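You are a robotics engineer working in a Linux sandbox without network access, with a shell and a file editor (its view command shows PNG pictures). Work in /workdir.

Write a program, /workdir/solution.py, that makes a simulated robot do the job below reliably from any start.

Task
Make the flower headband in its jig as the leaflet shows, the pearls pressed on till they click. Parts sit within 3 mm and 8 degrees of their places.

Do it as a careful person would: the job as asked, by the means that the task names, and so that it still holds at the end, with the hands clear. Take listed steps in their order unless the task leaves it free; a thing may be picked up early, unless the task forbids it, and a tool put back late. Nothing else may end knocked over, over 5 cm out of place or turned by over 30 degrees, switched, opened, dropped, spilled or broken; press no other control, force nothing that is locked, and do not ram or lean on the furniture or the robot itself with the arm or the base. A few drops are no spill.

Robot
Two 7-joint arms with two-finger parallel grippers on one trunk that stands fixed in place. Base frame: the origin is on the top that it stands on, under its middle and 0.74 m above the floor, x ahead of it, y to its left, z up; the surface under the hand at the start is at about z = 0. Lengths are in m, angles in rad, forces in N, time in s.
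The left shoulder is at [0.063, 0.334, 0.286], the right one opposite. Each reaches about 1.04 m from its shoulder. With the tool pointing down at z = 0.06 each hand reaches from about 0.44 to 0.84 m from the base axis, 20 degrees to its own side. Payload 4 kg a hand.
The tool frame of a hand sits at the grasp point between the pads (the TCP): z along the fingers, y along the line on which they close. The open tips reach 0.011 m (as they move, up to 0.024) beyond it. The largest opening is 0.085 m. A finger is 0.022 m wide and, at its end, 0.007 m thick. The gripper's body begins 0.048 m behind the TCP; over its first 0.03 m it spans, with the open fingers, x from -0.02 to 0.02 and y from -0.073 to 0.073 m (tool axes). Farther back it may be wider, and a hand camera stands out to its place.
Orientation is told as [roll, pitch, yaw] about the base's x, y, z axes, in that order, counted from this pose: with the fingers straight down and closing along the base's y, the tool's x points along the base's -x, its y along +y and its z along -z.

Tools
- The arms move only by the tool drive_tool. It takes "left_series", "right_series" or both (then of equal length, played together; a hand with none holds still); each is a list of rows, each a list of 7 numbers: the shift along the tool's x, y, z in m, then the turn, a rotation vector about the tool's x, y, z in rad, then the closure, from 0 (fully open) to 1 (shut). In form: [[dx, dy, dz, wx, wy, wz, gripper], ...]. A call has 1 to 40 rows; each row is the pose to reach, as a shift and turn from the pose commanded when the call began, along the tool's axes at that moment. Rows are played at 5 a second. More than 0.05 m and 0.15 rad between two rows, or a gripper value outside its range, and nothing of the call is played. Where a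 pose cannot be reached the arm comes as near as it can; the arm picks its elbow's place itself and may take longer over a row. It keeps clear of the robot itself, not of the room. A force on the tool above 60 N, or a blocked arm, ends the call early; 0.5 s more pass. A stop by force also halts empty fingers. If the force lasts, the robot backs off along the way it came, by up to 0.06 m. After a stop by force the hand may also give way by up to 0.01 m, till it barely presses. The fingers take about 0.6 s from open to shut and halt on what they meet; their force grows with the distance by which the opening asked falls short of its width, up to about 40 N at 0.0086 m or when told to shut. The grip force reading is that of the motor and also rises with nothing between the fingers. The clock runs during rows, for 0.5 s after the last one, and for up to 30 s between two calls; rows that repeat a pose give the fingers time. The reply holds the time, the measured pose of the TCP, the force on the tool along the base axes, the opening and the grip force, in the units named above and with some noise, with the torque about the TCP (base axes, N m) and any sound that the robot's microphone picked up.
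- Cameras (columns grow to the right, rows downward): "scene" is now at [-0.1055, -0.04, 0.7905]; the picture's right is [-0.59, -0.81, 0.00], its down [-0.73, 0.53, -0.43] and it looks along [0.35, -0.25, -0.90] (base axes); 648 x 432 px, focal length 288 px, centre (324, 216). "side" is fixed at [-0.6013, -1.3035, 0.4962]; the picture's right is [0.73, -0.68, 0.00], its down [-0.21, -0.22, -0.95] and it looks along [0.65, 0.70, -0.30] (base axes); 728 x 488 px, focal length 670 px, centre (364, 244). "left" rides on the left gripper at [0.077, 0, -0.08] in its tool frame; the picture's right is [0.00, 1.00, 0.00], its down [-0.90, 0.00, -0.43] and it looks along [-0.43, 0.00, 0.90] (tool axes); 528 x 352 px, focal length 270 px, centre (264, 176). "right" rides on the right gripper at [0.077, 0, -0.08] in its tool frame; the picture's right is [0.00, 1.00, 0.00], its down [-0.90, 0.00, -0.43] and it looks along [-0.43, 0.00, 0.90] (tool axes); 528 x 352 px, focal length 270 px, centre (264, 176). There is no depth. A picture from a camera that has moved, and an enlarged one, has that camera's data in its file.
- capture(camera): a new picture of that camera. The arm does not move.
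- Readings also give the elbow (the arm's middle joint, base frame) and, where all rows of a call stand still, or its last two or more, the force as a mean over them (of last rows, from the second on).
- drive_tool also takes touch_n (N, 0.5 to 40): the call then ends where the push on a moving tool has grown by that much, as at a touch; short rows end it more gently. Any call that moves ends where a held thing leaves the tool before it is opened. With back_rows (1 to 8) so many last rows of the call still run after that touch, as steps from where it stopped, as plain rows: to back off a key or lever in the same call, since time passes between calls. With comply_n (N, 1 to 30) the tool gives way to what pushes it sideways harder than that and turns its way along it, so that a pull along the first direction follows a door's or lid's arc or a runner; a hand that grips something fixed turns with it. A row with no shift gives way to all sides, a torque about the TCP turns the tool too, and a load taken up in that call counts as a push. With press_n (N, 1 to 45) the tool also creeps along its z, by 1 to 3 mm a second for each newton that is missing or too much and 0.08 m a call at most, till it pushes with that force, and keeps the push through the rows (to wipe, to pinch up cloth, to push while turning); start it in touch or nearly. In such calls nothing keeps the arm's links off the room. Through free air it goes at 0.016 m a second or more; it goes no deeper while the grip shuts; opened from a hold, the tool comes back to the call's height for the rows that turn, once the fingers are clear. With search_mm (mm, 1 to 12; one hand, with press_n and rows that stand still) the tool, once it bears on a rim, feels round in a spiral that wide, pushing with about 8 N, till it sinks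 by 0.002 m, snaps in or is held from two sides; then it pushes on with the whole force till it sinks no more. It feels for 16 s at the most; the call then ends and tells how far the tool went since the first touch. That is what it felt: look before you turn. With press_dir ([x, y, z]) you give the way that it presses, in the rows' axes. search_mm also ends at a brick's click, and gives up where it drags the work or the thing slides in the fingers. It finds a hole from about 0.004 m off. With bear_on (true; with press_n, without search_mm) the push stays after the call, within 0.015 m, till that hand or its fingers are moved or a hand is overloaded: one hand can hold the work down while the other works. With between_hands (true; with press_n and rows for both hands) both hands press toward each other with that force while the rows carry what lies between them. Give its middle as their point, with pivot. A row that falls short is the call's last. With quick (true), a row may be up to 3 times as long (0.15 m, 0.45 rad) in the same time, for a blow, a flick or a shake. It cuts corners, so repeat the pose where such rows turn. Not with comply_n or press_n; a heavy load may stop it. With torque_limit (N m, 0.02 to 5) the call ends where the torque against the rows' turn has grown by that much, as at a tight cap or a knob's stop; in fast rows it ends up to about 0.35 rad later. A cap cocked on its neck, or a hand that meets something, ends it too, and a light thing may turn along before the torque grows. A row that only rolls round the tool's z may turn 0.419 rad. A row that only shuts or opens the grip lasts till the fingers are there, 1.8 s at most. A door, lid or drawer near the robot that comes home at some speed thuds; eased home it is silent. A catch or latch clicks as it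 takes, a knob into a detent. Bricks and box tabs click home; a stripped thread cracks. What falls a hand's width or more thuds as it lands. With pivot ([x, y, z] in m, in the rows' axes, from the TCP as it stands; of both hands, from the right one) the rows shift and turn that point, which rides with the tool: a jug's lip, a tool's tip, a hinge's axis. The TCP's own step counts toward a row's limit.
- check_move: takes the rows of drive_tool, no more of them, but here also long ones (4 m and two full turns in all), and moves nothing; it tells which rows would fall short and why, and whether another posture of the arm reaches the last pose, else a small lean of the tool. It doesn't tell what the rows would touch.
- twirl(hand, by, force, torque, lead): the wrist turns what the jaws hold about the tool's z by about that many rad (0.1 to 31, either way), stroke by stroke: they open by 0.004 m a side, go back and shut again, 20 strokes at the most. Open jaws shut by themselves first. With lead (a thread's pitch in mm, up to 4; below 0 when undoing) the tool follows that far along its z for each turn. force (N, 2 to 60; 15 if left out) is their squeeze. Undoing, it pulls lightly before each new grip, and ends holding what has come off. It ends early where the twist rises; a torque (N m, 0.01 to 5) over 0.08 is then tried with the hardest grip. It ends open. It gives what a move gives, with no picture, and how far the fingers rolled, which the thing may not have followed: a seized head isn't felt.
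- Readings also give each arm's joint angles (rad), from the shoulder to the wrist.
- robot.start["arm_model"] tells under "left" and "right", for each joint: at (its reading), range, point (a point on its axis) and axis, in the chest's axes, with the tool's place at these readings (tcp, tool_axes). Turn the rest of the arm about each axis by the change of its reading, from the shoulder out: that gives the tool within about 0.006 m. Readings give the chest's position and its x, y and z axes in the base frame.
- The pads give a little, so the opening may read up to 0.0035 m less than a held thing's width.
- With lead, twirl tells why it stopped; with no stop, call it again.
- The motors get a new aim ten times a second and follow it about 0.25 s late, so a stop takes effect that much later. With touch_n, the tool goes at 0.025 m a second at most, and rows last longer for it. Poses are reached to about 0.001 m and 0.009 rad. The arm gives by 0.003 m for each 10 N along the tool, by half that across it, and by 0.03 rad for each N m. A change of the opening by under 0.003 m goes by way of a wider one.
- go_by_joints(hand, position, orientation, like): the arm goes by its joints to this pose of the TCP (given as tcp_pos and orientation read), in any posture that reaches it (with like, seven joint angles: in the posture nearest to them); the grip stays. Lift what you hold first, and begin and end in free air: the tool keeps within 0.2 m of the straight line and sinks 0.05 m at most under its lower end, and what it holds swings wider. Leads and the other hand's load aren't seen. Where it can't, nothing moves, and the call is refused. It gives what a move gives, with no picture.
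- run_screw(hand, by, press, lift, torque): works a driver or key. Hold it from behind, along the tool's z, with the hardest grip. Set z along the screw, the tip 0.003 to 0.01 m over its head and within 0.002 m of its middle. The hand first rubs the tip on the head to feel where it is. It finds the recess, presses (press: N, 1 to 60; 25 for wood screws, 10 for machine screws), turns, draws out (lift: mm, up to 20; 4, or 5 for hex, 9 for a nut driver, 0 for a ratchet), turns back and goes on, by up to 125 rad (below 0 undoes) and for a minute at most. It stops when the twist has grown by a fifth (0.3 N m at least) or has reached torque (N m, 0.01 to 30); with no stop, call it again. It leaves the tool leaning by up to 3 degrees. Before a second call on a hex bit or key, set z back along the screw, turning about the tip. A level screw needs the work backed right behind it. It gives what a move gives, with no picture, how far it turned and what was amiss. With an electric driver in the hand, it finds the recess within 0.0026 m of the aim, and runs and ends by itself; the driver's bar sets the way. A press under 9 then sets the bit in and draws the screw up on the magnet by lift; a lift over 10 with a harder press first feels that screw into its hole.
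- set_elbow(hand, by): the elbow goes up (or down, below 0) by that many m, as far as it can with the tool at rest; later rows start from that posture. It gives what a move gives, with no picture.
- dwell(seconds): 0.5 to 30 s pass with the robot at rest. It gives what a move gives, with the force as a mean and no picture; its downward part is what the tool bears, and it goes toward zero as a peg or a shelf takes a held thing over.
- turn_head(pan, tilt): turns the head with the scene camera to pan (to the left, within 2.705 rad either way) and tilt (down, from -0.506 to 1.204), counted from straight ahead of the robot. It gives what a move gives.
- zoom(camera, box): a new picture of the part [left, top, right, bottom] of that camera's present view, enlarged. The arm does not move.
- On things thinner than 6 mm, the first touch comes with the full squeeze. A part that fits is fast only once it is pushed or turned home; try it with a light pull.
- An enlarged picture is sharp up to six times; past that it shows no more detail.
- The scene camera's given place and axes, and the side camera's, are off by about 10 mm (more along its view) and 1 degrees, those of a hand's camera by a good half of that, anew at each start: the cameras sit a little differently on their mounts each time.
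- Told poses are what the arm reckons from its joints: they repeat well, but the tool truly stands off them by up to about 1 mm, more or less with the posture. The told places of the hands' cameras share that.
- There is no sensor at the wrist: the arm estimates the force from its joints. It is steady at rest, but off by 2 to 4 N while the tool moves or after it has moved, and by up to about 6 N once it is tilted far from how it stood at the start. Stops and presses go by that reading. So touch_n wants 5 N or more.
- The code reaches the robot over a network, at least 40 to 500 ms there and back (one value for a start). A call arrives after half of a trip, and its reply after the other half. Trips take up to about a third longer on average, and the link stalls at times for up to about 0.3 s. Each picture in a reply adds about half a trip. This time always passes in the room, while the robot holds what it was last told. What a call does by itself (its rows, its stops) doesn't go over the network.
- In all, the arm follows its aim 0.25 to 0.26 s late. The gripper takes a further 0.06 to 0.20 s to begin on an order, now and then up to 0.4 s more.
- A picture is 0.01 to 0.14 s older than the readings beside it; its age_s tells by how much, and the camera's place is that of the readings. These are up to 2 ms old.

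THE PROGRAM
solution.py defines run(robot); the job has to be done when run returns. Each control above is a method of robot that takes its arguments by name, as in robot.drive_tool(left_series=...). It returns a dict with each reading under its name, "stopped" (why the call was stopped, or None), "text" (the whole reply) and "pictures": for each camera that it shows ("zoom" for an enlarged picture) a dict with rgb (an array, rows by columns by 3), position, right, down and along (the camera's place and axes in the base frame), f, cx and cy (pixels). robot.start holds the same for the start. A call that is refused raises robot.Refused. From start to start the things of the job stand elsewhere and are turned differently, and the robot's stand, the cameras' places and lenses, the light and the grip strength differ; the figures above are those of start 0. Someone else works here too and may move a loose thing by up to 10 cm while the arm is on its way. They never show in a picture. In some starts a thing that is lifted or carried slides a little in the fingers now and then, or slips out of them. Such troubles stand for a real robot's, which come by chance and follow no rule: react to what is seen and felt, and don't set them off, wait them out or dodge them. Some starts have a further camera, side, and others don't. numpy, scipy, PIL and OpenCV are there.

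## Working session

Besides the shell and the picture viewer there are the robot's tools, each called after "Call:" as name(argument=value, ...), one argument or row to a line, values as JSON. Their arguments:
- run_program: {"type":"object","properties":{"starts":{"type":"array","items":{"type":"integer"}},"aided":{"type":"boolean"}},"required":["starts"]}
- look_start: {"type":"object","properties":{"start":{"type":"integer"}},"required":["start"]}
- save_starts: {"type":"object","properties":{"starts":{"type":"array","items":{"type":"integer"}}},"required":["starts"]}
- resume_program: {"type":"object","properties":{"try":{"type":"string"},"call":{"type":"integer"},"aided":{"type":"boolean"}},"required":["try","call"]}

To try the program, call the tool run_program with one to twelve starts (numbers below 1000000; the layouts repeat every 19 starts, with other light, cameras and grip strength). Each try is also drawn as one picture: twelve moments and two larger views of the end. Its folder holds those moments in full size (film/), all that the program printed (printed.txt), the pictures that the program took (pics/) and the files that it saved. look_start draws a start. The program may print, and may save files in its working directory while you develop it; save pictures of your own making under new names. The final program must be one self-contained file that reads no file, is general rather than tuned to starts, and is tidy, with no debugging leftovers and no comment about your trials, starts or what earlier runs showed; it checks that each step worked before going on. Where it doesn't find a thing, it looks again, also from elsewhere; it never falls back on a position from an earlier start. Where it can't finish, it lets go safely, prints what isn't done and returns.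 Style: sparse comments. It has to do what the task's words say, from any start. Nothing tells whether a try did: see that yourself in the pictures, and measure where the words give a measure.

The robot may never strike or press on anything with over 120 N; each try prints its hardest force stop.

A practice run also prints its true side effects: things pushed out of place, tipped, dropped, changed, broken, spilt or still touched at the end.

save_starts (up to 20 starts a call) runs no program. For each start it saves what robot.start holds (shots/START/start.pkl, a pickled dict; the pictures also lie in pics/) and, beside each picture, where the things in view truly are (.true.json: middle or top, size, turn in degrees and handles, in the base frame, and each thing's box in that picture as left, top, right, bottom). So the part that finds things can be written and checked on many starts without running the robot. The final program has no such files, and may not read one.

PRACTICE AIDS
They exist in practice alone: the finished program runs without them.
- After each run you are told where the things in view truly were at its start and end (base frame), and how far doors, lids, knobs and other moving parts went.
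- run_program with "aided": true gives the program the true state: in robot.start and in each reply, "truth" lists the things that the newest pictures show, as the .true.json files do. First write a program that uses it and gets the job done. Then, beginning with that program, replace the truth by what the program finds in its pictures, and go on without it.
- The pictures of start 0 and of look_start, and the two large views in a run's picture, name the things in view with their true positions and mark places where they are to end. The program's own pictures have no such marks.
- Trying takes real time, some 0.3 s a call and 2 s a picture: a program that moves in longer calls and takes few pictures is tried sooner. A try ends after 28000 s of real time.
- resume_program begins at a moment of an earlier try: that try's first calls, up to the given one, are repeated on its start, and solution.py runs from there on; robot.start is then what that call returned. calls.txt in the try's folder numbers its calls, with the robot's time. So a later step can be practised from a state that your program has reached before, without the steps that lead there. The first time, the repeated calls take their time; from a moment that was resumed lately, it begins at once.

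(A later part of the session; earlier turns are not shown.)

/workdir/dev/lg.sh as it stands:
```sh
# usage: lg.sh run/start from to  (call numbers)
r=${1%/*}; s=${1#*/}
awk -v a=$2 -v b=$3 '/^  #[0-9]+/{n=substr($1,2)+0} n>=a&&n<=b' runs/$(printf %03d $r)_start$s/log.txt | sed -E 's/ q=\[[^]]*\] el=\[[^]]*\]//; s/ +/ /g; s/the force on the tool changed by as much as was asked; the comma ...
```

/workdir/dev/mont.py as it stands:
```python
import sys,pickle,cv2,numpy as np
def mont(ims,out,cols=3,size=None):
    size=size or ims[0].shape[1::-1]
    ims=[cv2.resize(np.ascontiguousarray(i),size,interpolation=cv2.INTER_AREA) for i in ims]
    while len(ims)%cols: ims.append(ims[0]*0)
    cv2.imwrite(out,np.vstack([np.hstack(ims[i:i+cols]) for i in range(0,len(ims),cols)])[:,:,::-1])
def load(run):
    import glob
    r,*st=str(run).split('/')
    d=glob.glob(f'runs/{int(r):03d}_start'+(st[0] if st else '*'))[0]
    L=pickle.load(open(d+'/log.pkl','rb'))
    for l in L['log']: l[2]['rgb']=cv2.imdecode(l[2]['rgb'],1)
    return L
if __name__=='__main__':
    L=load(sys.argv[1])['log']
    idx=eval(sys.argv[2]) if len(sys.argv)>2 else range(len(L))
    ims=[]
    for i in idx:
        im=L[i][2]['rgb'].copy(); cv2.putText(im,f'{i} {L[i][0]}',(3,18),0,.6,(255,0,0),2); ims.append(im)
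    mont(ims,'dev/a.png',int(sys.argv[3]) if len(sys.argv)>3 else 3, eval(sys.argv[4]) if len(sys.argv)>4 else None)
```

```bash
cd /workdir && export OMP_NUM_THREADS=1; grep -E 'pic .* grasp' runs/015_start21/log.txt | tail -1; grep -E 'pic .* inspect' runs/015_start25/log.txt | tail -5;  grep -E 'pic .* inspect' runs/015_start27/log.txt | tail -6; grep -E '^==|!!' runs/015_start30/log.txt | tail -8; python3 dev/dbg.py c3 k1 15/19:p126 15/23:p291 15/21:p251 15/28:p269,p145 15/24:p70 15/25:p72 15/27:p132 15/30:p142
```

```text
  #697 pic 251 right grasp
  #181 pic 43 right inspect
  #182 pic 44 right inspect
  #209 pic 53 right inspect
  #212 pic 54 right inspect
  #213 pic 55 right inspect
  #339 pic 96 right inspect
  #340 pic 97 right inspect
  #364 pic 101 right inspect
  #365 pic 102 right inspect
  #416 pic 121 right inspect
  #455 pic 132 right inspect
== pearl right t=385.2 call=313 leads [(4.06, 388, 410), (4.06, 398, 360), (4.03, 378, 459), (1.75, 238, -216), (1.65, 94, -69), (1.5, 168, -69), (1.34, 139, -250), (1.31, 287, 28), (1.27, 238, 83), (1.2, -18, -25), (1.2, 298, 401), (1.14, 338, 128), (1.14, 329, 107), (0.12, 244, 181), (0.11, 260, 227)]
!! FAULT pearl right way
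!! pearl (right): it slipped out of the fingers; looking again
== pearl left t=440.1 call=358 leads [(5.26, 394, 446), (4.03, 378, 459), (1.75, 238, -216), (1.65, 94, -69), (1.5, 168, -69), (1.34, 139, -250), (1.31, 287, 28), (1.27, 238, 83), (1.2, -18, -25), (1.2, 298, 401), (1.14, 338, 128), (1.14, 329, 107), (1.13, 524, 286), (1.13, 291, 241), (0.12, 244, 181), (0.11, 260, 227)]
== pearl middle t=472.7 call=384 leads [(4.03, 378, 459), (1.75, 238, -216), (1.65, 94, -69), (1.5, 168, -69), (1.34, 139, -250), (1.31, 287, 28), (1.27, 238, 83), (1.2, -18, -25), (1.2, 298, 401), (1.14, 338, 128), (1.14, 329, 107), (1.13, 524, 286), (1.13, 291, 241), (0.12, 244, 181), (0.11, 260, 227)]
!! Stopped: no pearl part was found. Not done: pearl (middle)
!! SCORE ban 1.9/0/0/0; blu 1.5/0/0/0; pur 1.5/0/-1/0; gre 1.9/0/0/0; yel 1.5/0/0/0; yel 1.5/0/0/0; pin 1.9/0/0/0; whi 1.9/0/1/0; pea 1.5/0/0/0; pea 1.5/0/0/0; pea 56.2/-6/0/0
!! END todo=1 real=1118s cpu=60s
```

View /workdir/dev/a.png

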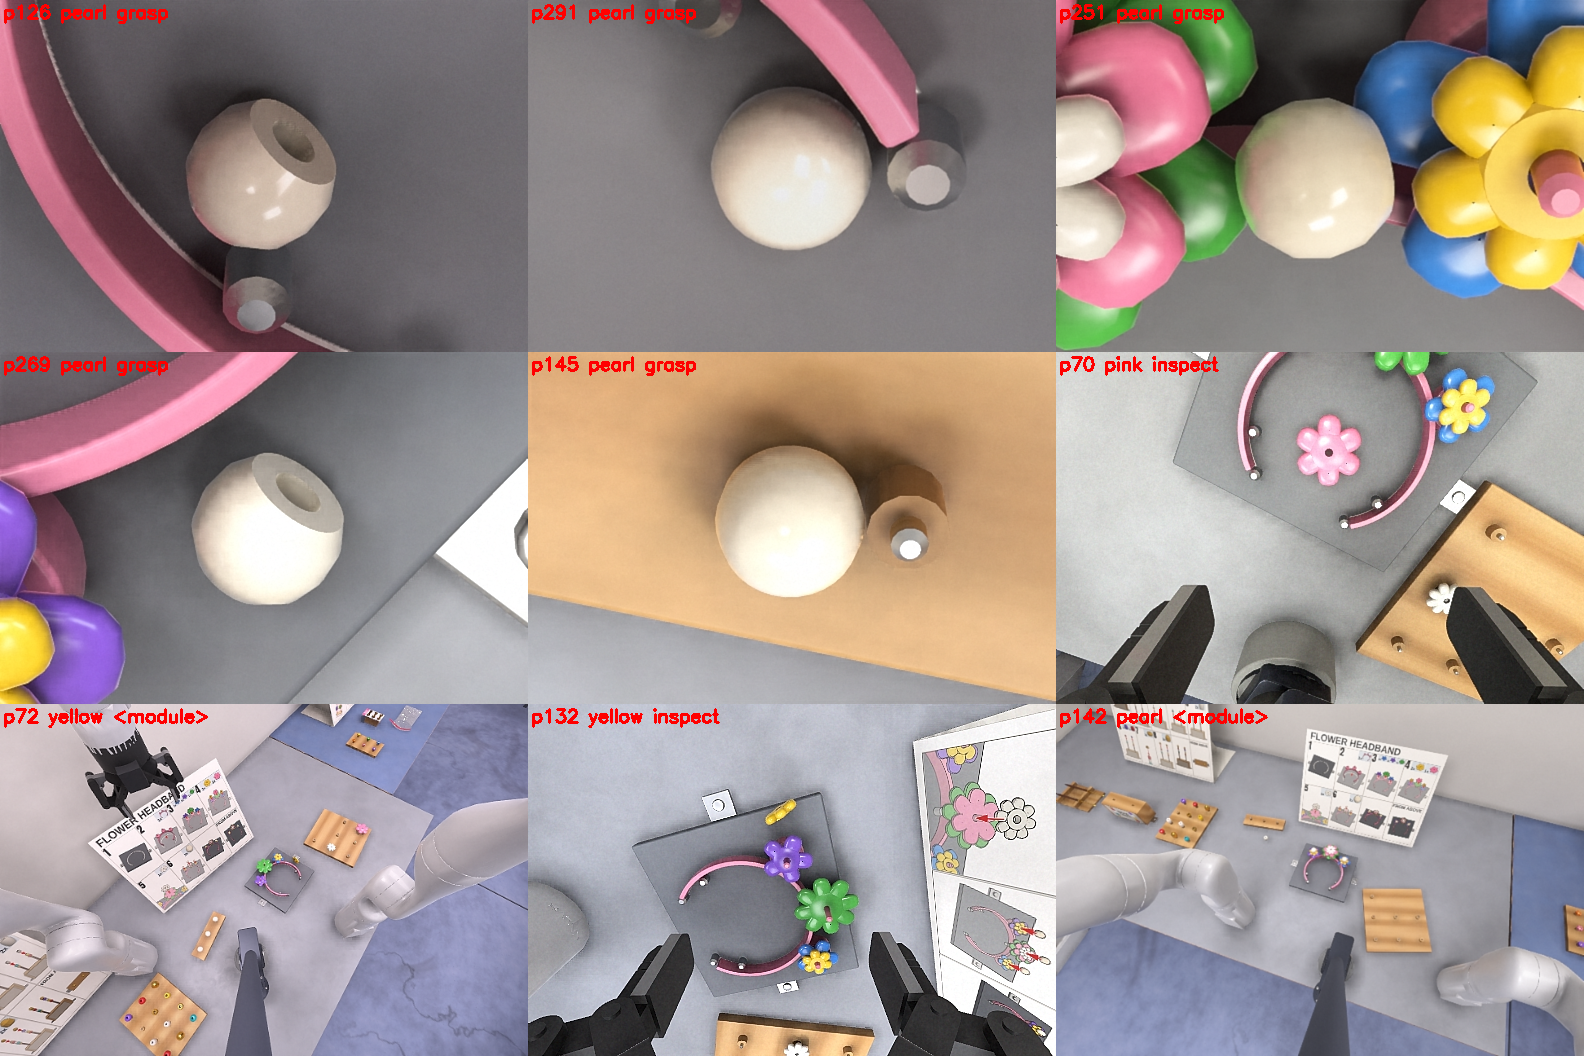

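```bash
cd /workdir && export OMP_NUM_THREADS=1; grep -E 'fit.* grasp (pink|white|blue|green|purple|yellow) ' runs/015_start20/log.txt runs/015_start27/log.txt runs/015_start28/log.txt| sed -E 's/d=\[.*truth//' | cut -c1-170; head -3 runs/015_start19/calls.txt; tail -2 runs/015_start19/calls.txt; ls runs/015_start19
```

```text
runs/015_start20/log.txt:    fit21 grasp blue p=[ 360.93 -270.28   23.  ] yaw=-25.5 tilt=0.0  d=[ 1.93 -2.28  0.  ] yaw=-97.0 tilt=0
runs/015_start20/log.txt:    fit24 grasp blue p=[303.99 -54.73  15.  ] yaw=94.8 tilt=0.0  d=[ 2.99 -0.73 -0.  ] yaw=95.0 tilt=0
runs/015_start20/log.txt:    fit29 grasp purple p=[ 225.14 -250.65   23.  ] yaw=-169.1 tilt=0.0  d=[ 0.14  0.35 -0.  ] yaw=-97.0 tilt=0
runs/015_start20/log.txt:    fit37 grasp purple p=[262.37 -73.84  15.  ] yaw=-89.4 tilt=0.0  d=[ 0.37  1.16 -0.  ] yaw=-90.0 tilt=0
runs/015_start20/log.txt:    fit42 grasp green p=[ 285.   -326.63   23.  ] yaw=-97.2 tilt=0.0  d=[ 1.    0.37 -0.  ] yaw=-97.0 tilt=0
runs/015_start20/log.txt:    fit161 grasp green p=[ 294.46 -293.1    21.19] yaw=82.7 tilt=14.8  d=[ 0.46  0.9  -0.81] yaw=-98.0 tilt=15
runs/015_start20/log.txt:    fit166 grasp yellow p=[ 216.34 -318.16   23.  ] yaw=-97.2 tilt=0.0  d=[0.34 0.84 0.  ] yaw=-97.0 tilt=0
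runs/015_start20/log.txt:    fit171 grasp yellow p=[ 276.88 -395.81   23.3 ] yaw=-98.2 tilt=5.2  d=[ 0.88 -0.81  0.3 ] yaw=-97.0 tilt=0
runs/015_start20/log.txt:    fit173 grasp yellow p=[ 276.17 -396.14   23.  ] yaw=82.1 tilt=0.0  d=[ 0.17 -1.14  0.  ] yaw=-97.0 tilt=0
runs/015_start20/log.txt:    fit178 grasp pink p=[ 207.96 -385.56   23.  ] yaw=82.8 tilt=0.0  d=[ 0.96  0.44 -0.  ] yaw=-97.0 tilt=0
runs/015_start20/log.txt:    fit189 grasp pink p=[284.46 -79.1   15.  ] yaw=-170.7 tilt=0.0  d=[ 0.46 -0.1  -0.  ] yaw=-171.0 tilt=180
runs/015_start20/log.txt:    fit194 grasp white p=[ 293.35 -259.36   23.  ] yaw=-96.3 tilt=0.0  d=[0.35 0.64 0.  ] yaw=-96.0 tilt=0
runs/015_start20/log.txt:    fit206 grasp white p=[391.08 -19.38   3.  ] yaw=-165.5 tilt=0.0  d=[0.08 0.62 0.  ] yaw=104.0 tilt=180
runs/015_start27/log.txt:    fit23 grasp blue p=[ 328.79 -601.77   23.  ] yaw=29.5 tilt=0.0  d=[0.79 0.23 0.  ] yaw=-115.0 tilt=0
runs/015_start27/log.txt:    fit25 grasp blue p=[ 343.99 -552.16    3.  ] yaw=-109.6 tilt=0.0  d=[ 0.99 -0.16 -0.  ] yaw=-110.0 tilt=0
runs/015_start27/log.txt:    fit30 grasp purple p=[ 204.79 -545.33   23.  ] yaw=101.5 tilt=0.0  d=[ 0.79 -0.33 -0.  ] yaw=-115.0 tilt=0
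runs/015_start27/log.txt:    fit35 grasp green p=[ 239.2  -635.76   23.  ] yaw=-114.5 tilt=0.0  d=[ 1.2  -0.76  0.  ] yaw=-115.0 tilt=0
runs/015_start27/log.txt:    fit159 grasp green p=[ 294.32 -498.48    7.71] yaw=25.8 tilt=9.9  d=[ 1.32 -0.48  0.71] yaw=-110.0 tilt=9
runs/015_start27/log.txt:    fit283 grasp green p=[ 297.12 -497.74    7.03] yaw=68.7 tilt=9.8  d=[ 1.12 -0.74  0.03] yaw=-112.0 tilt=9
runs/015_start27/log.txt:    fit407 grasp green p=[ 297.47 -497.2     6.68] yaw=25.8 tilt=9.1  d=[ 0.47 -0.2  -0.32] yaw=-110.0 tilt=9
runs/015_start27/log.txt:    fit531 grasp green p=[ 390.7  -365.26    9.56] yaw=68.3 tilt=12.7  d=[ 0.7  -0.26  0.56] yaw=-111.0 tilt=13
runs/015_start27/log.txt:    fit538 grasp green p=[ 396.07 -374.03    3.  ] yaw=67.4 tilt=0.0  d=[ 2.07 -0.03  0.  ] yaw=-113.0 tilt=0
runs/015_start27/log.txt:    fit543 grasp yellow p=[ 210.63 -697.73   23.  ] yaw=65.5 tilt=0.0  d=[ 0.63 -0.73  0.  ] yaw=-115.0 tilt=0
runs/015_start27/log.txt:    fit548 grasp yellow p=[ 176.52 -606.71   23.  ] yaw=65.4 tilt=0.0  d=[ 0.52 -0.71  0.  ] yaw=-115.0 tilt=0
runs/015_start28/log.txt:    fit23 grasp blue p=[ 371.55 -301.76   23.  ] yaw=-23.3 tilt=0.0  d=[-0.45 -0.76 -0.  ] yaw=-95.0 tilt=0
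runs/015_start28/log.txt:    fit28 grasp purple p=[ 235.86 -290.01   23.  ] yaw=48.8 tilt=0.0  d=[-0.14 -1.01 -0.  ] yaw=-95.0 tilt=0
runs/015_start28/log.txt:    fit33 grasp purple p=[260.69 -76.5   15.  ] yaw=-89.8 tilt=0.0  d=[-0.31 -1.5  -0.  ] yaw=-90.0 tilt=0
runs/015_start28/log.txt:    fit38 grasp green p=[ 298.07 -364.14   23.  ] yaw=-95.2 tilt=0.0  d=[-0.93 -1.14 -0.  ] yaw=-95.0 tilt=0
runs/015_start28/log.txt:    fit43 grasp yellow p=[ 229.51 -357.85   23.  ] yaw=84.7 tilt=0.0  d=[-0.49 -0.85 -0.  ] yaw=-95.0 tilt=0
runs/015_start28/log.txt:    fit48 grasp yellow p=[ 292.29 -431.17   23.  ] yaw=84.8 tilt=0.0  d=[-0.71 -0.17 -0.  ] yaw=-95.0 tilt=0
runs/015_start28/log.txt:    fit53 grasp pink p=[ 223.78 -424.5    23.  ] yaw=84.7 tilt=0.0  d=[-0.22 -0.5  -0.  ] yaw=-95.0 tilt=0
runs/015_start28/log.txt:    fit58 grasp white p=[ 304.6  -295.54   23.  ] yaw=84.7 tilt=0.0  d=[-0.4  -0.54  0.  ] yaw=-95.0 tilt=0
runs/015_start28/log.txt:    fit79 grasp white p=[ 380.52 -150.42    3.  ] yaw=8.3 tilt=0.0  d=[-0.48 -1.42 -0.  ] yaw=53.0 tilt=180
runs/015_start28/log.txt:    fit91 grasp white p=[ 380.39 -150.2     3.  ] yaw=-171.7 tilt=0.0  d=[-0.61 -1.2  -0.  ] yaw=53.0 tilt=180
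runs/015_start28/log.txt:    fit103 grasp white p=[ 380.9 -150.4    3. ] yaw=8.3 tilt=0.0  d=[-0.1 -1.4  0. ] yaw=53.0 tilt=180
runs/015_start28/log.txt:    fit115 grasp white p=[ 380.72 -149.92    3.  ] yaw=8.3 tilt=0.0  d=[-0.28 -0.92  0.  ] yaw=53.0 tilt=180
runs/015_start28/log.txt:    fit194 grasp yellow p=[324.25 -22.89  35.  ] yaw=146.0 tilt=0.0  d=[-0.75 -0.89  0.  ] yaw=-34.0 tilt=0
1 0.7 s check_move
2 5.2 s drive_tool
3 9.6 s drive_tool
799 941.0 s drive_tool
800 941.3 s capture
calls.txt
film
film.png
log.pkl
log.txt
pics
printed.txt
solution.py
```

```bash
cd /workdir && export OMP_NUM_THREADS=1; python3 dev/dbg.py c3 k1 15/20:178,189,194,206 15/27:159 15/28:79; sh dev/lg.sh 15/20 290 306 220 | grep -v err=
```

```text
 #290 t=440.6 r n=3 p=[ 279.3 -399.3 60.4] w=38.4 F=[-1.4, -0.3, -0.8] 
 #291 t=442.6 r n=6 p=[ 279.3 -398.8 41.9] w=38.4 F=[0.7, 0.9, 2.5] {'touch_n': 8} 
 #292 t=444.3 r n=3 p=[ 279.3 -399. 42. ] w=26.7 F=[0.1, 0.7, 2.5] 
 #293 t=445.8 r n=3 p=[ 279.2 -399.2 50.2] w=26.7 F=[0.7, 0.0, 1.1] 
 #294 t=447.4 r n=4 p=[ 278.9 -398.7 89.9] w=26.7 F=[0.2, 0.6, -0.3] 
 #295 check: right hand would fall short: row 11, 12 (row 11: joint 1 at its end (1 is at the shoulder); short by 0.005 m and 0.017 rad; another posture of the arm reaches the last pose)
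 #296 check: right hand would fall short: row 12, 13 (row 12: joint 1 at its end (1 is at the shoulder); short by 0.012 m and 0.017 rad; another posture of the arm reaches the last pose)
 #297 check: right hand would fall short: row 11 (row 11: joint 1 at its end (1 is at the shoulder); short by 0.04 m and 0.105 rad; another posture of the arm reaches the last pose)
 #298 check: right hand would fall short: row 14, 15 (row 14: joint 1 at its end (1 is at the shoulder); short by 0.023 m and 0.017 rad; another posture of the arm reaches the last pose)
 #299 check: right hand would fall short: row 2, 16, 17 (row 2: joint 4 at its end (1 is at the shoulder); short by 0.021 m and 0.035 rad; another posture of the arm reaches the last pose)
 #300 check: right hand would fall short: row 11, 12 (row 11: joint 1 at its end (1 is at the shoulder); short by 0.015 m and 0.035 rad; another posture of the arm reaches the last pose)
 #301 check: right hand would fall short: row 12, 13 (row 12: joint 1 at its end (1 is at the shoulder); short by 0.02 m and 0.035 rad; another posture of the arm reaches the last pose)
 #302 check: right hand would fall short: row 11, 12 (row 11: joint 1 at its end (1 is at the shoulder); short by 0.012 m and 0.035 rad; another posture of the arm reaches the last pose)
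 #303 check: right hand would fall short: row 14, 15 (row 14: joint 1 at its end (1 is at the shoulder); short by 0.032 m and 0.035 rad; another posture of the arm reaches the last pose)
 #304 check: right hand would fall short: row 2, 15, 16, 17 (row 2: joint 4 at its end (1 is at the shoulder); short by 0.02 m and 0.035 rad; another posture of the arm reaches the last pose)
!! yellow (left): no way to its post; looking again
 #305 t=454.6 r n=12 p=[ 279.1 -399.1 54.1] w=26.7 F=[0.0, 0.2, 0.0] {'touch_n': 6} 
 #306 t=456.6 r n=12 p=[ 278.8 -399.5 42.1] w=26.7 F=[1.4, -0.4, 1.7] {'touch_n': 6} stopped in row 6 (right hand): the force on the tool changed by as much as was asked; the commanded pose now lies on the row's line, as
```

View /workdir/dev/a.png

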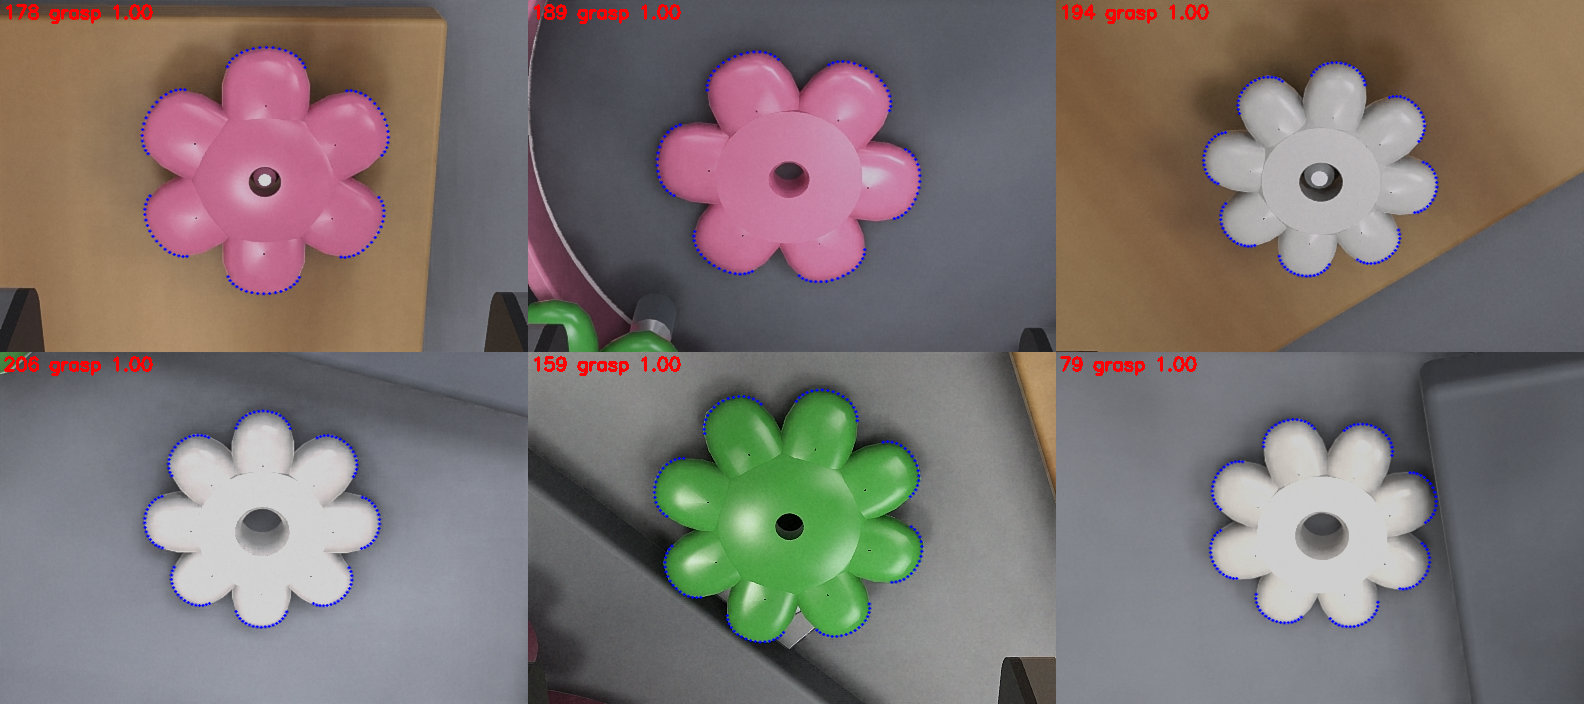

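```bash
cd /workdir && ls && wc -l src/* && cat src/a_head.py src/b_view.py
```

```text
dev
pics
runs
shots
solution.py
src
src_v1
src_v2
start0
  126 src/a_head.py
  283 src/b_view.py
  199 src/c_fit.py
  148 src/d_arm.py
  159 src/e_plan.py
  580 src/f_job.py
 1495 total
"""Makes the flower headband in its jig: band, three layers of petal rings, three pearls."""
from collections import namedtuple
from contextlib import suppress
import itertools

import cv2
import numpy as np
from scipy.ndimage import map_coordinates
from scipy.spatial.transform import Rotation

pi = np.pi
deg = np.radians
UP = np.array([0.0, 0.0, 1.0])

# The kit. The jig and the band share a frame: origin in the arc's centre, x to the middle post.
JIG_TOP = 0.012
PLATE = (-0.073, 0.094, -0.094, 0.094)
ARC_R, ARC_HALF_WIDTH, ARC_END = 0.062, 0.002, deg(138)
PINS = [(0.0553, 0), (-0.0234, 0.0504), (-0.0234, -0.0504), (-0.0496, 0.038), (-0.0496, -0.038)]
PIN_R, PIN_H = 0.004, 0.012
BAND_H, PAD_R, POST_R, POST_RING = 0.014, 0.0145, 0.0025, 0.077
POSTS = {'left': (deg(44), 0.032), 'middle': (0.0, 0.038), 'right': (deg(-44), 0.032)}
RING_H, PEARL_R, PEARL_FOOT = 0.006, 0.008, 0.007
PEARL_PROFILE = np.array([(0.0056, -0.007), (0.0078, -0.0032), (0.00817, 0), (0.0075, 0.0032), (0.0043, 0.0062)])
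BOARD_TOP, PEDESTAL = 0.012, 0.020
STRIP = (0.150, 0.045)
LEAFLET_W, LEAFLET_H, LEAFLET_LEAN = 0.42, 0.265, 0.125
WALL_BEHIND_JIG = 0.42

# A petal ends in half an ellipse, cap; across is the ring's width between the fingers.
Ring = namedtuple('Ring', 'petals tip cap across')
RINGS = {
    'green': Ring(8, 0.0289, (0.0052, 0.0066), 0.0533), 'pink': Ring(6, 0.0241, (0.0045, 0.0070), 0.0437),
    'purple': Ring(5, 0.0211, (0.0039, 0.0060), 0.0380), 'blue': Ring(5, 0.0211, (0.0039, 0.0060), 0.0380),
    'white': Ring(8, 0.0161, (0.0030, 0.0037), 0.0295), 'yellow': Ring(6, 0.0145, (0.0027, 0.0042), 0.0266)}
HUES = {'green': (115, 35), 'pink': (335, 28), 'band': (335, 28), 'purple': (268, 24),
        'blue': (210, 17), 'yellow': (62, 20), 'wood': (31, 13)}

# The leaflet's steps 3 to 6. Each ring has a petal pointing to the jig's right.
STEPS = [('blue', 'right'), ('purple', 'left'), ('green', 'middle'),
         ('yellow', 'right'), ('yellow', 'left'), ('pink', 'middle'), ('white', 'middle'),
         ('pearl', 'right'), ('pearl', 'left'), ('pearl', 'middle')]
PETAL_YAW = -pi / 2


class Trouble(Exception):
    pass


def wrap(a, period=2 * pi):
    return (a + period / 2) % period - period / 2


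def norm(v):
    return np.linalg.norm(v, axis=-1)


def heading(a):
    return np.stack([np.cos(a), np.sin(a), np.zeros_like(a)], -1)


def turn(rotvec):
    return Rotation.from_rotvec(rotvec).as_matrix()


def frame(position=(0, 0, 0), rotation=None, yaw=0.0):
    T = np.eye(4)
    T[:3, :3] = turn(UP * yaw) if rotation is None else rotation
    T[:3, 3] = position
    return T


def inv(T):
    return frame(-T[:3, :3].T @ T[:3, 3], T[:3, :3].T)


def apply(T, points):
    return np.asarray(points) @ T[:3, :3].T + T[:3, 3]


def shifted(T, shift):
    return frame(T[:3, 3] + shift, T[:3, :3])


def nudged(T, step):
    return T @ frame(step[:3], turn(step[3:]))


def rotvec_of(T):
    return Rotation.from_matrix(T[:3, :3]).as_rotvec()


def step_to(start, end):
    gap = inv(start) @ end
    return np.r_[gap[:3, 3], rotvec_of(gap)]


def yaw_of(T):
    return np.arctan2(T[..., 1, 0] - T[..., 0, 1], T[..., 0, 0] + T[..., 1, 1])


def tilt_of(T):
    return np.arccos(np.clip(T[..., 2, 2], -1, 1))


def ramp(x, low, high):
    return np.clip((x - low) / (high - low), 0, 1)


def post_foot(post):
    return POST_RING * heading(POSTS[post][0])


def foot_of(kind):
    """How far a part's underside lies below the origin of its frame."""
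    return {'band': 0.0, 'pearl': PEARL_FOOT}.get(kind, RING_H / 2)


def radius_of(kind):
    return RINGS[kind].tip if kind in RINGS else {'band': POST_RING + PAD_R, 'pearl': PEARL_R}[kind]


def like_turns(kind):
    """The turns about its axis that leave a part looking the same."""
    count = RINGS[kind].petals if kind in RINGS else {'band': 1, 'pearl': 24}[kind]
    return np.arange(count) * 2 * pi / count


# ---------------------------------------------------------------- pictures

def grey_of(rgb):
    """The colour that this camera gives the grey table."""
    px = rgb[::3, ::3].reshape(-1, 3).astype(float)
    px = px[(px.min(1) > 50) & (px.max(1) < 250)]
    if len(px) < 100:
        return np.full(3, 170.0)
    chroma = np.log(px[:, [0, 2]] / px[:, [1]])
    centre = np.zeros(2)
    for radius in (0.25, 0.12, 0.06, 0.04):
        distance = norm(chroma - centre)
        near = distance <= max(radius, np.percentile(distance, 2))
        centre = np.median(chroma[near], 0)
    return np.exp([centre[0], 0, centre[1]]) * np.median(px[near, 1])


class View:
    """A picture with the camera's corrected pose, and maps of how much each pixel looks like a part."""

    def __init__(self, picture, grey, fix=np.zeros(6)):
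        balance = np.stack([np.interp(np.arange(256), [0, level, 255], [0, 1, 255 / grey.mean()]) for level in grey], 1)
        self.rgb = balance.astype(np.float32)[picture['rgb'], [0, 1, 2]]
        u, _, vt = np.linalg.svd(np.array([picture['right'], picture['down'], picture['along']], float).T)
        self.told = frame(picture['position'], u @ vt)
        self.pose = nudged(self.told, fix)
        self.f = picture['f']
        self.centre = np.array([picture['cx'], picture['cy']]) - 0.5
        self.size = np.array(self.rgb.shape[1::-1])
        self.hand = None
        self.maps = {}

    @property
    def eye(self):
        return self.pose[:3, 3]

    def project(self, points, pose=None):
        local = apply(inv(self.pose if pose is None else pose), points)
        return self.f * local[..., :2] / np.maximum(local[..., 2:], 1e-6) + self.centre

    def rays(self, pixels):
        xy = (np.asarray(pixels, float) - self.centre) / self.f
        return np.concatenate([xy, np.ones_like(xy[..., :1])], -1) @ self.pose[:3, :3].T

    def at_height(self, point, z):
        return self.eye + (point - self.eye) * (z - self.eye[2]) / (point[2] - self.eye[2])

    def inside(self, pixels, margin=1):
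        return np.all((pixels >= margin) & (pixels <= self.size - 1 - margin), -1)

    def shows(self, points):
        seen = self.inside(self.project(points))
        return seen if self.hand is None else seen & ~behind_fingers(points, self.eye, *self.hand)

    def sample(self, name, pixels):
        return map_coordinates(self.map(name), [pixels[..., 1], pixels[..., 0]], order=1, mode='nearest')

    def contrast(self, name, within, without):
        if name == 'any':
            return norm(np.stack([self.sample(k, within) - self.sample(k, without) for k in range(3)], -1))
        return self.sample(name, within) - self.sample(name, without)

    def map(self, name):
        if name not in self.maps:
            smooth = cv2.GaussianBlur(self.rgb, (0, 0), 0.7)
            low, high = smooth.min(2), smooth.max(2)
            if name in HUES:
                hue, saturation, _ = cv2.split(cv2.cvtColor(smooth, cv2.COLOR_RGB2HSV))
                middle, half = HUES[name]
                least = {'blue': 0.3, 'pink': 0.08, 'band': 0.08}.get(name, 0.15)
                value = (ramp(abs(wrap(hue - middle, 360)), half + 7, half - 7)
                         * ramp(saturation, least, least + 0.2) * ramp(high, 0.2, 0.4))
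            elif name == 'white':
                value = np.maximum(2 * low - high, 0)
            elif name == 'light':
                value = smooth.mean(2)
            else:
                value = np.sqrt(smooth[..., name])
            self.maps[name] = value.astype(np.float32)
        return self.maps[name]


def tip_reach(width):
    """How far the fingertips stand beyond the TCP at this opening."""
    return np.sqrt(0.0575 ** 2 - (width / 2 - 0.0056) ** 2) - 0.033


def behind_fingers(points, eye, tool, width):
    to_tool = inv(tool)
    start, end = apply(to_tool, eye), apply(to_tool, points)
    rise = np.maximum(end[..., 2] - start[2], 1e-6)
    hidden = np.zeros(end.shape[:-1], bool)
    tip = tip_reach(width) + 0.002
    for z in np.linspace(tip, tip - 0.07, 15):
        p = start + (end - start) * np.minimum((z - start[2]) / rise, 1)[..., None]
        linkage = z < tip - 0.039
        inner = min(width / 2 - 0.0005, 0.058 + z)
        outer, half = (0.075, 0.021) if linkage else (width / 2 + 0.016, 0.0125)
        hidden |= (p[..., 2] < tip) & (abs(p[..., 0]) < half) & (abs(p[..., 1]) > inner) & (abs(p[..., 1]) < outer)
    return hidden


class Plan:
    """A view laid flat on a level plane."""

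    def __init__(self, view, z, centre, half, step, leaflet=None):
        self.view, self.step = view, step
        offsets = np.arange(-half, half, step)
        x, y = np.meshgrid(centre[0] + offsets, centre[1] + offsets)
        self.points = np.stack([x, y, np.full_like(x, z)], -1)
        self.pixels = view.project(self.points).astype(np.float32)
        self.known = view.inside(self.pixels)
        if leaflet is not None:
            self.known &= ~behind_leaflet(self.points, view.eye, leaflet)
        self.grain = norm(view.eye - [centre[0], centre[1], z]) / view.f

    def map(self, name):
        image = self.view.map(name)
        if self.step > 1.5 * self.grain:
            image = cv2.GaussianBlur(image, (0, 0), 0.4 * self.step / self.grain)
        return cv2.remap(image, self.pixels[..., 0], self.pixels[..., 1], cv2.INTER_LINEAR) * self.known

    def mean(self, image, inner, outer):
        n = int(outer / self.step) + 1
        r = np.hypot(*np.mgrid[-n:n + 1, -n:n + 1]) * self.step
        kernel = ((r >= inner) & (r <= outer)).astype(np.float32)
        return cv2.filter2D(image.astype(np.float32), -1, kernel / kernel.sum(), borderType=cv2.BORDER_CONSTANT)

    def sample(self, image, points):
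        cells = (points[..., :2] - self.points[0, 0, :2]) / self.step
        return map_coordinates(image.astype(np.float32), [cells[..., 1], cells[..., 0]], order=1)

    def peaks(self, score, least, apart, most=12):
        n = 2 * int(apart / self.step) + 1
        rows, cols = np.nonzero((score >= cv2.dilate(score, np.ones((n, n)))) & (score > least))
        found = []
        for i in np.argsort(-score[rows, cols]):
            p = self.points[rows[i], cols[i]]
            if all(norm(p - q) > apart for _, q in found):
                found.append((float(score[rows[i], cols[i]]), p))
            if len(found) == most:
                break
        return found


def behind_leaflet(points, eye, leaflet):
    start, end = apply(inv(leaflet), eye), apply(inv(leaflet), points)
    normal = np.array([LEAFLET_H, 0, -LEAFLET_LEAN])
    a, b = start @ normal, end @ normal
    hit = start + (end - start) * (a / np.minimum(a - b, -1e-9))[..., None]
    return (b > -0.002) & (abs(hit[..., 1]) < LEAFLET_W / 2 + 0.012) & (hit[..., 2] < LEAFLET_H + 0.01)


# ---------------------------------------------------------------- finding things roughly

def turned(points, yaws):
    c, s = np.cos(yaws)[..., None], np.sin(yaws)[..., None]
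    x, y, z = np.asarray(points, float).T
    return np.stack([c * x - s * y, s * x + c * y, z + 0 * c], -1)


def plate_edges(count=12):
    x0, x1, y0, y1 = PLATE
    t = np.linspace(0.06, 0.94, count)
    xs, ys, one = x0 + (x1 - x0) * t, y0 + (y1 - y0) * t, np.ones(count)
    sides = [(x0 * one, ys, pi), (x1 * one, ys, 0), (xs, y0 * one, -pi / 2), (xs, y1 * one, pi / 2)]
    return (np.vstack([np.c_[x, y, 0 * one] for x, y, _ in sides]),
            np.vstack([heading(a * one) for _, _, a in sides]))


def spot_jig(view, centre, half):
    plan = Plan(view, JIG_TOP, centre, half, 0.0015)
    light = plan.map('white')
    ground = cv2.morphologyEx(light, cv2.MORPH_OPEN, np.ones((7, 7)))
    line = ramp((light - ground) / (ground + 0.2), 0.1, 0.35) * (ground > 0.3)
    line = cv2.dilate(line, np.ones((3, 3)))
    score = plan.mean(line, ARC_R - 0.0015, ARC_R + 0.0015) - 0.6 * (
        plan.mean(line, 0.025, 0.05) + plan.mean(line, 0.070, 0.076))
    yaws = deg(np.arange(0, 360, 2.0))
    angles = deg(np.arange(-178, 180, 4.0))
    pattern = np.where(abs(angles) < ARC_END, 1.0, -2.0) / np.sum(abs(angles) < ARC_END)
    edge, out = plate_edges()
    found = []
    for value, p in plan.peaks(score, 0.22, 0.03, 4):
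        arc = plan.sample(line, p + turned(ARC_R * heading(angles), yaws)) @ pattern
        within, beyond = (plan.sample(ground, p + turned(edge + d * out, yaws)) for d in (-0.006, 0.010))
        fit = arc + 0.7 * np.mean(ramp((beyond - within) / (within + 0.1), 0.05, 0.2) * (within > 0.3), 1)
        if fit.max() > 0.6:
            found.append((fit.max(), frame(p, yaw=yaws[fit.argmax()])))
    return sorted(found, key=lambda item: -item[0])


def spot_leaflet(view, jig):
    """The frame at the middle of the leaflet's lower edge, x pointing behind it."""
    across = np.linspace(-0.48, 0.48, 17) * LEAFLET_W
    up = np.linspace(0.1, 0.7, 7)[:, None] * [LEAFLET_LEAN, 0, LEAFLET_H]
    slope, side = np.array([LEAFLET_LEAN, 0, LEAFLET_H]) * 0.03, np.array([0, LEAFLET_W / 2, 0])
    foot = np.c_[0 * across, across, 0 * across]
    paper = np.vstack([foot + slope, up + 0.97 * side, up - 0.97 * side])
    around = np.vstack([foot - [0.008, 0, 0], up + 1.05 * side, up - 1.05 * side])
    light = cv2.dilate(view.map('white'), np.ones((3, 3)))

    def level(points, image):
        pixels = view.project(points)
        cols, rows = np.clip(pixels.round(), 0, view.size - 1).astype(int).transpose(3, 0, 1, 2)
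        return np.where(view.inside(pixels), image[rows, cols], np.nan)

    best = np.array([0.2, 0.0, 0.0])
    for spans, steps in (((0.12, 0.2, 0.5), (0.008, 0.016, 0.04)), ((0.008, 0.016, 0.04), (0.002, 0.003, 0.008))):
        xs, ys, yaws = (np.arange(b - s, b + s + 1e-9, d) for b, s, d in zip(best, spans, steps))
        places = apply(jig, [(x, y, -JIG_TOP) for x in xs for y in ys])[:, None, None]
        rise = (level(places + turned(paper, yaws + yaw_of(jig)), light)
                - level(places + turned(around, yaws + yaw_of(jig)), view.map('white')))
        score = np.mean(np.clip(np.nan_to_num(rise), -0.1, 0.25), -1) / 0.25
        i, k = np.unravel_index(score.argmax(), score.shape)
        best = np.array([xs[i // len(ys)], ys[i % len(ys)], yaws[k]])
    return score.max(), jig @ frame([best[0], best[1], -JIG_TOP], yaw=best[2])


def spot_band(view, centre, half, z, leaflet):
    plan = Plan(view, z + BAND_H / 2, centre, half, 0.002, leaflet)
    pink = plan.map('band')
    wide = cv2.dilate(pink, np.ones((3, 3)))
    yaws = deg(np.arange(0, 360, 2.0))
    circle = heading(deg(np.arange(0, 360, 45.0)))
    pads = np.vstack([post_foot(post) + 0.009 * circle for post in POSTS])
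    arc = ARC_R * heading(np.linspace(-ARC_END, ARC_END, 40))
    clear = np.vstack([0.042 * circle, ARC_R * heading(deg(np.arange(152, 210, 8.0))),
                       0.082 * heading(deg(np.r_[-22, 22, 75:290:30]))])
    found = []
    for _, p in plan.peaks(plan.mean(wide, 0.059, 0.065) - plan.mean(wide, 0, 0.045), 0.25, 0.02, 4):
        fit = sum(weight * plan.sample(image, p + turned(points, yaws)).mean(1)
                  for weight, image, points in ((0.5, pink, pads), (0.5, wide, arc), (-1, pink, clear)))
        if fit.max() > 0.45:
            found.append((fit.max(), frame([p[0], p[1], z], yaw=yaws[fit.argmax()])))
    return sorted(found, key=lambda item: -item[0])


def spot_rings(view, kind, centre, half, z, leaflet):
    ring = RINGS[kind]
    plan = Plan(view, z, centre, half, max(0.001, half / 300), leaflet)
    like = plan.map(kind)
    inner = plan.mean(like, 0.0045, 0.68 * ring.tip)
    score = inner - plan.mean(like, 1.15 * ring.tip, 1.5 * ring.tip)
    if kind == 'white':
        score = np.tanh(score / 0.6) * (plan.mean(plan.known, 0, 1.2 * ring.tip) > 0.95)
    angles = np.linspace(0, 2 * pi, 120, endpoint=False)
    found = []
    for value, p in plan.peaks(score, 0.3, ring.tip):
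        around = plan.sample(like, p + ring.tip * np.linspace(0.72, 1.08, 10)[:, None, None] * heading(angles))
        around = (around[:-2] + around[1:-1] + around[2:]) / 3
        petals = np.mean(around * np.exp(1j * ring.petals * angles), 1)
        clarity = abs(petals) / (around.std(1) + 0.04)
        if clarity.max() > 0.25:
            found.append((value * clarity.max(), frame(p, yaw=np.angle(petals[clarity.argmax()]) / ring.petals)))
    return sorted(found, key=lambda item: -item[0])


def strip_outlines(view, centre, half, leaflet):
    """The narrow wooden strip on which the pearls come."""
    plan = Plan(view, BOARD_TOP, centre, half, 0.002, leaflet)
    wood = cv2.morphologyEx((plan.map('wood') > 0.5).astype(np.uint8), cv2.MORPH_CLOSE, np.ones((5, 5)))
    outlines = [cv2.convexHull(plan.points[outline[:, 0, 1], outline[:, 0, 0], :2].astype(np.float32))
                for outline in cv2.findContours(wood, cv2.RETR_EXTERNAL, cv2.CHAIN_APPROX_SIMPLE)[0]]
    return [outline for outline in outlines if np.all(abs(np.sort(cv2.minAreaRect(outline)[1])[::-1] - STRIP) < (0.02, 0.016))]


def spot_pearls(view, centre, half, z, leaflet):
    plan = Plan(view, z, centre, half, max(0.001, half / 300), leaflet)
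    light = plan.map('white')
    score = plan.mean(light, 0, 0.006) - plan.mean(light, 0.011, 0.015)
    circle = heading(np.linspace(0, 2 * pi, 24, endpoint=False))
    strips = strip_outlines(view, centre, half + 0.1, leaflet)
    found = []
    for _, p in plan.peaks(score * (plan.mean(plan.known, 0, 0.012) > 0.95), 0.15, 0.012, 60):
        body = np.percentile(plan.sample(light, p + np.vstack([r * circle for r in (0, 0.0025, 0.005)])), 15)
        rise = body - np.percentile(plan.sample(light, p + 0.0125 * circle), 75)
        if rise > 0.1 and body > 0.7:
            on_strip = any(cv2.pointPolygonTest(strip, p[:2].tolist(), True) > -0.008 for strip in strips)
            found.append((rise + 3 * on_strip, frame(p)))
    return sorted(found, key=lambda item: -item[0])
```

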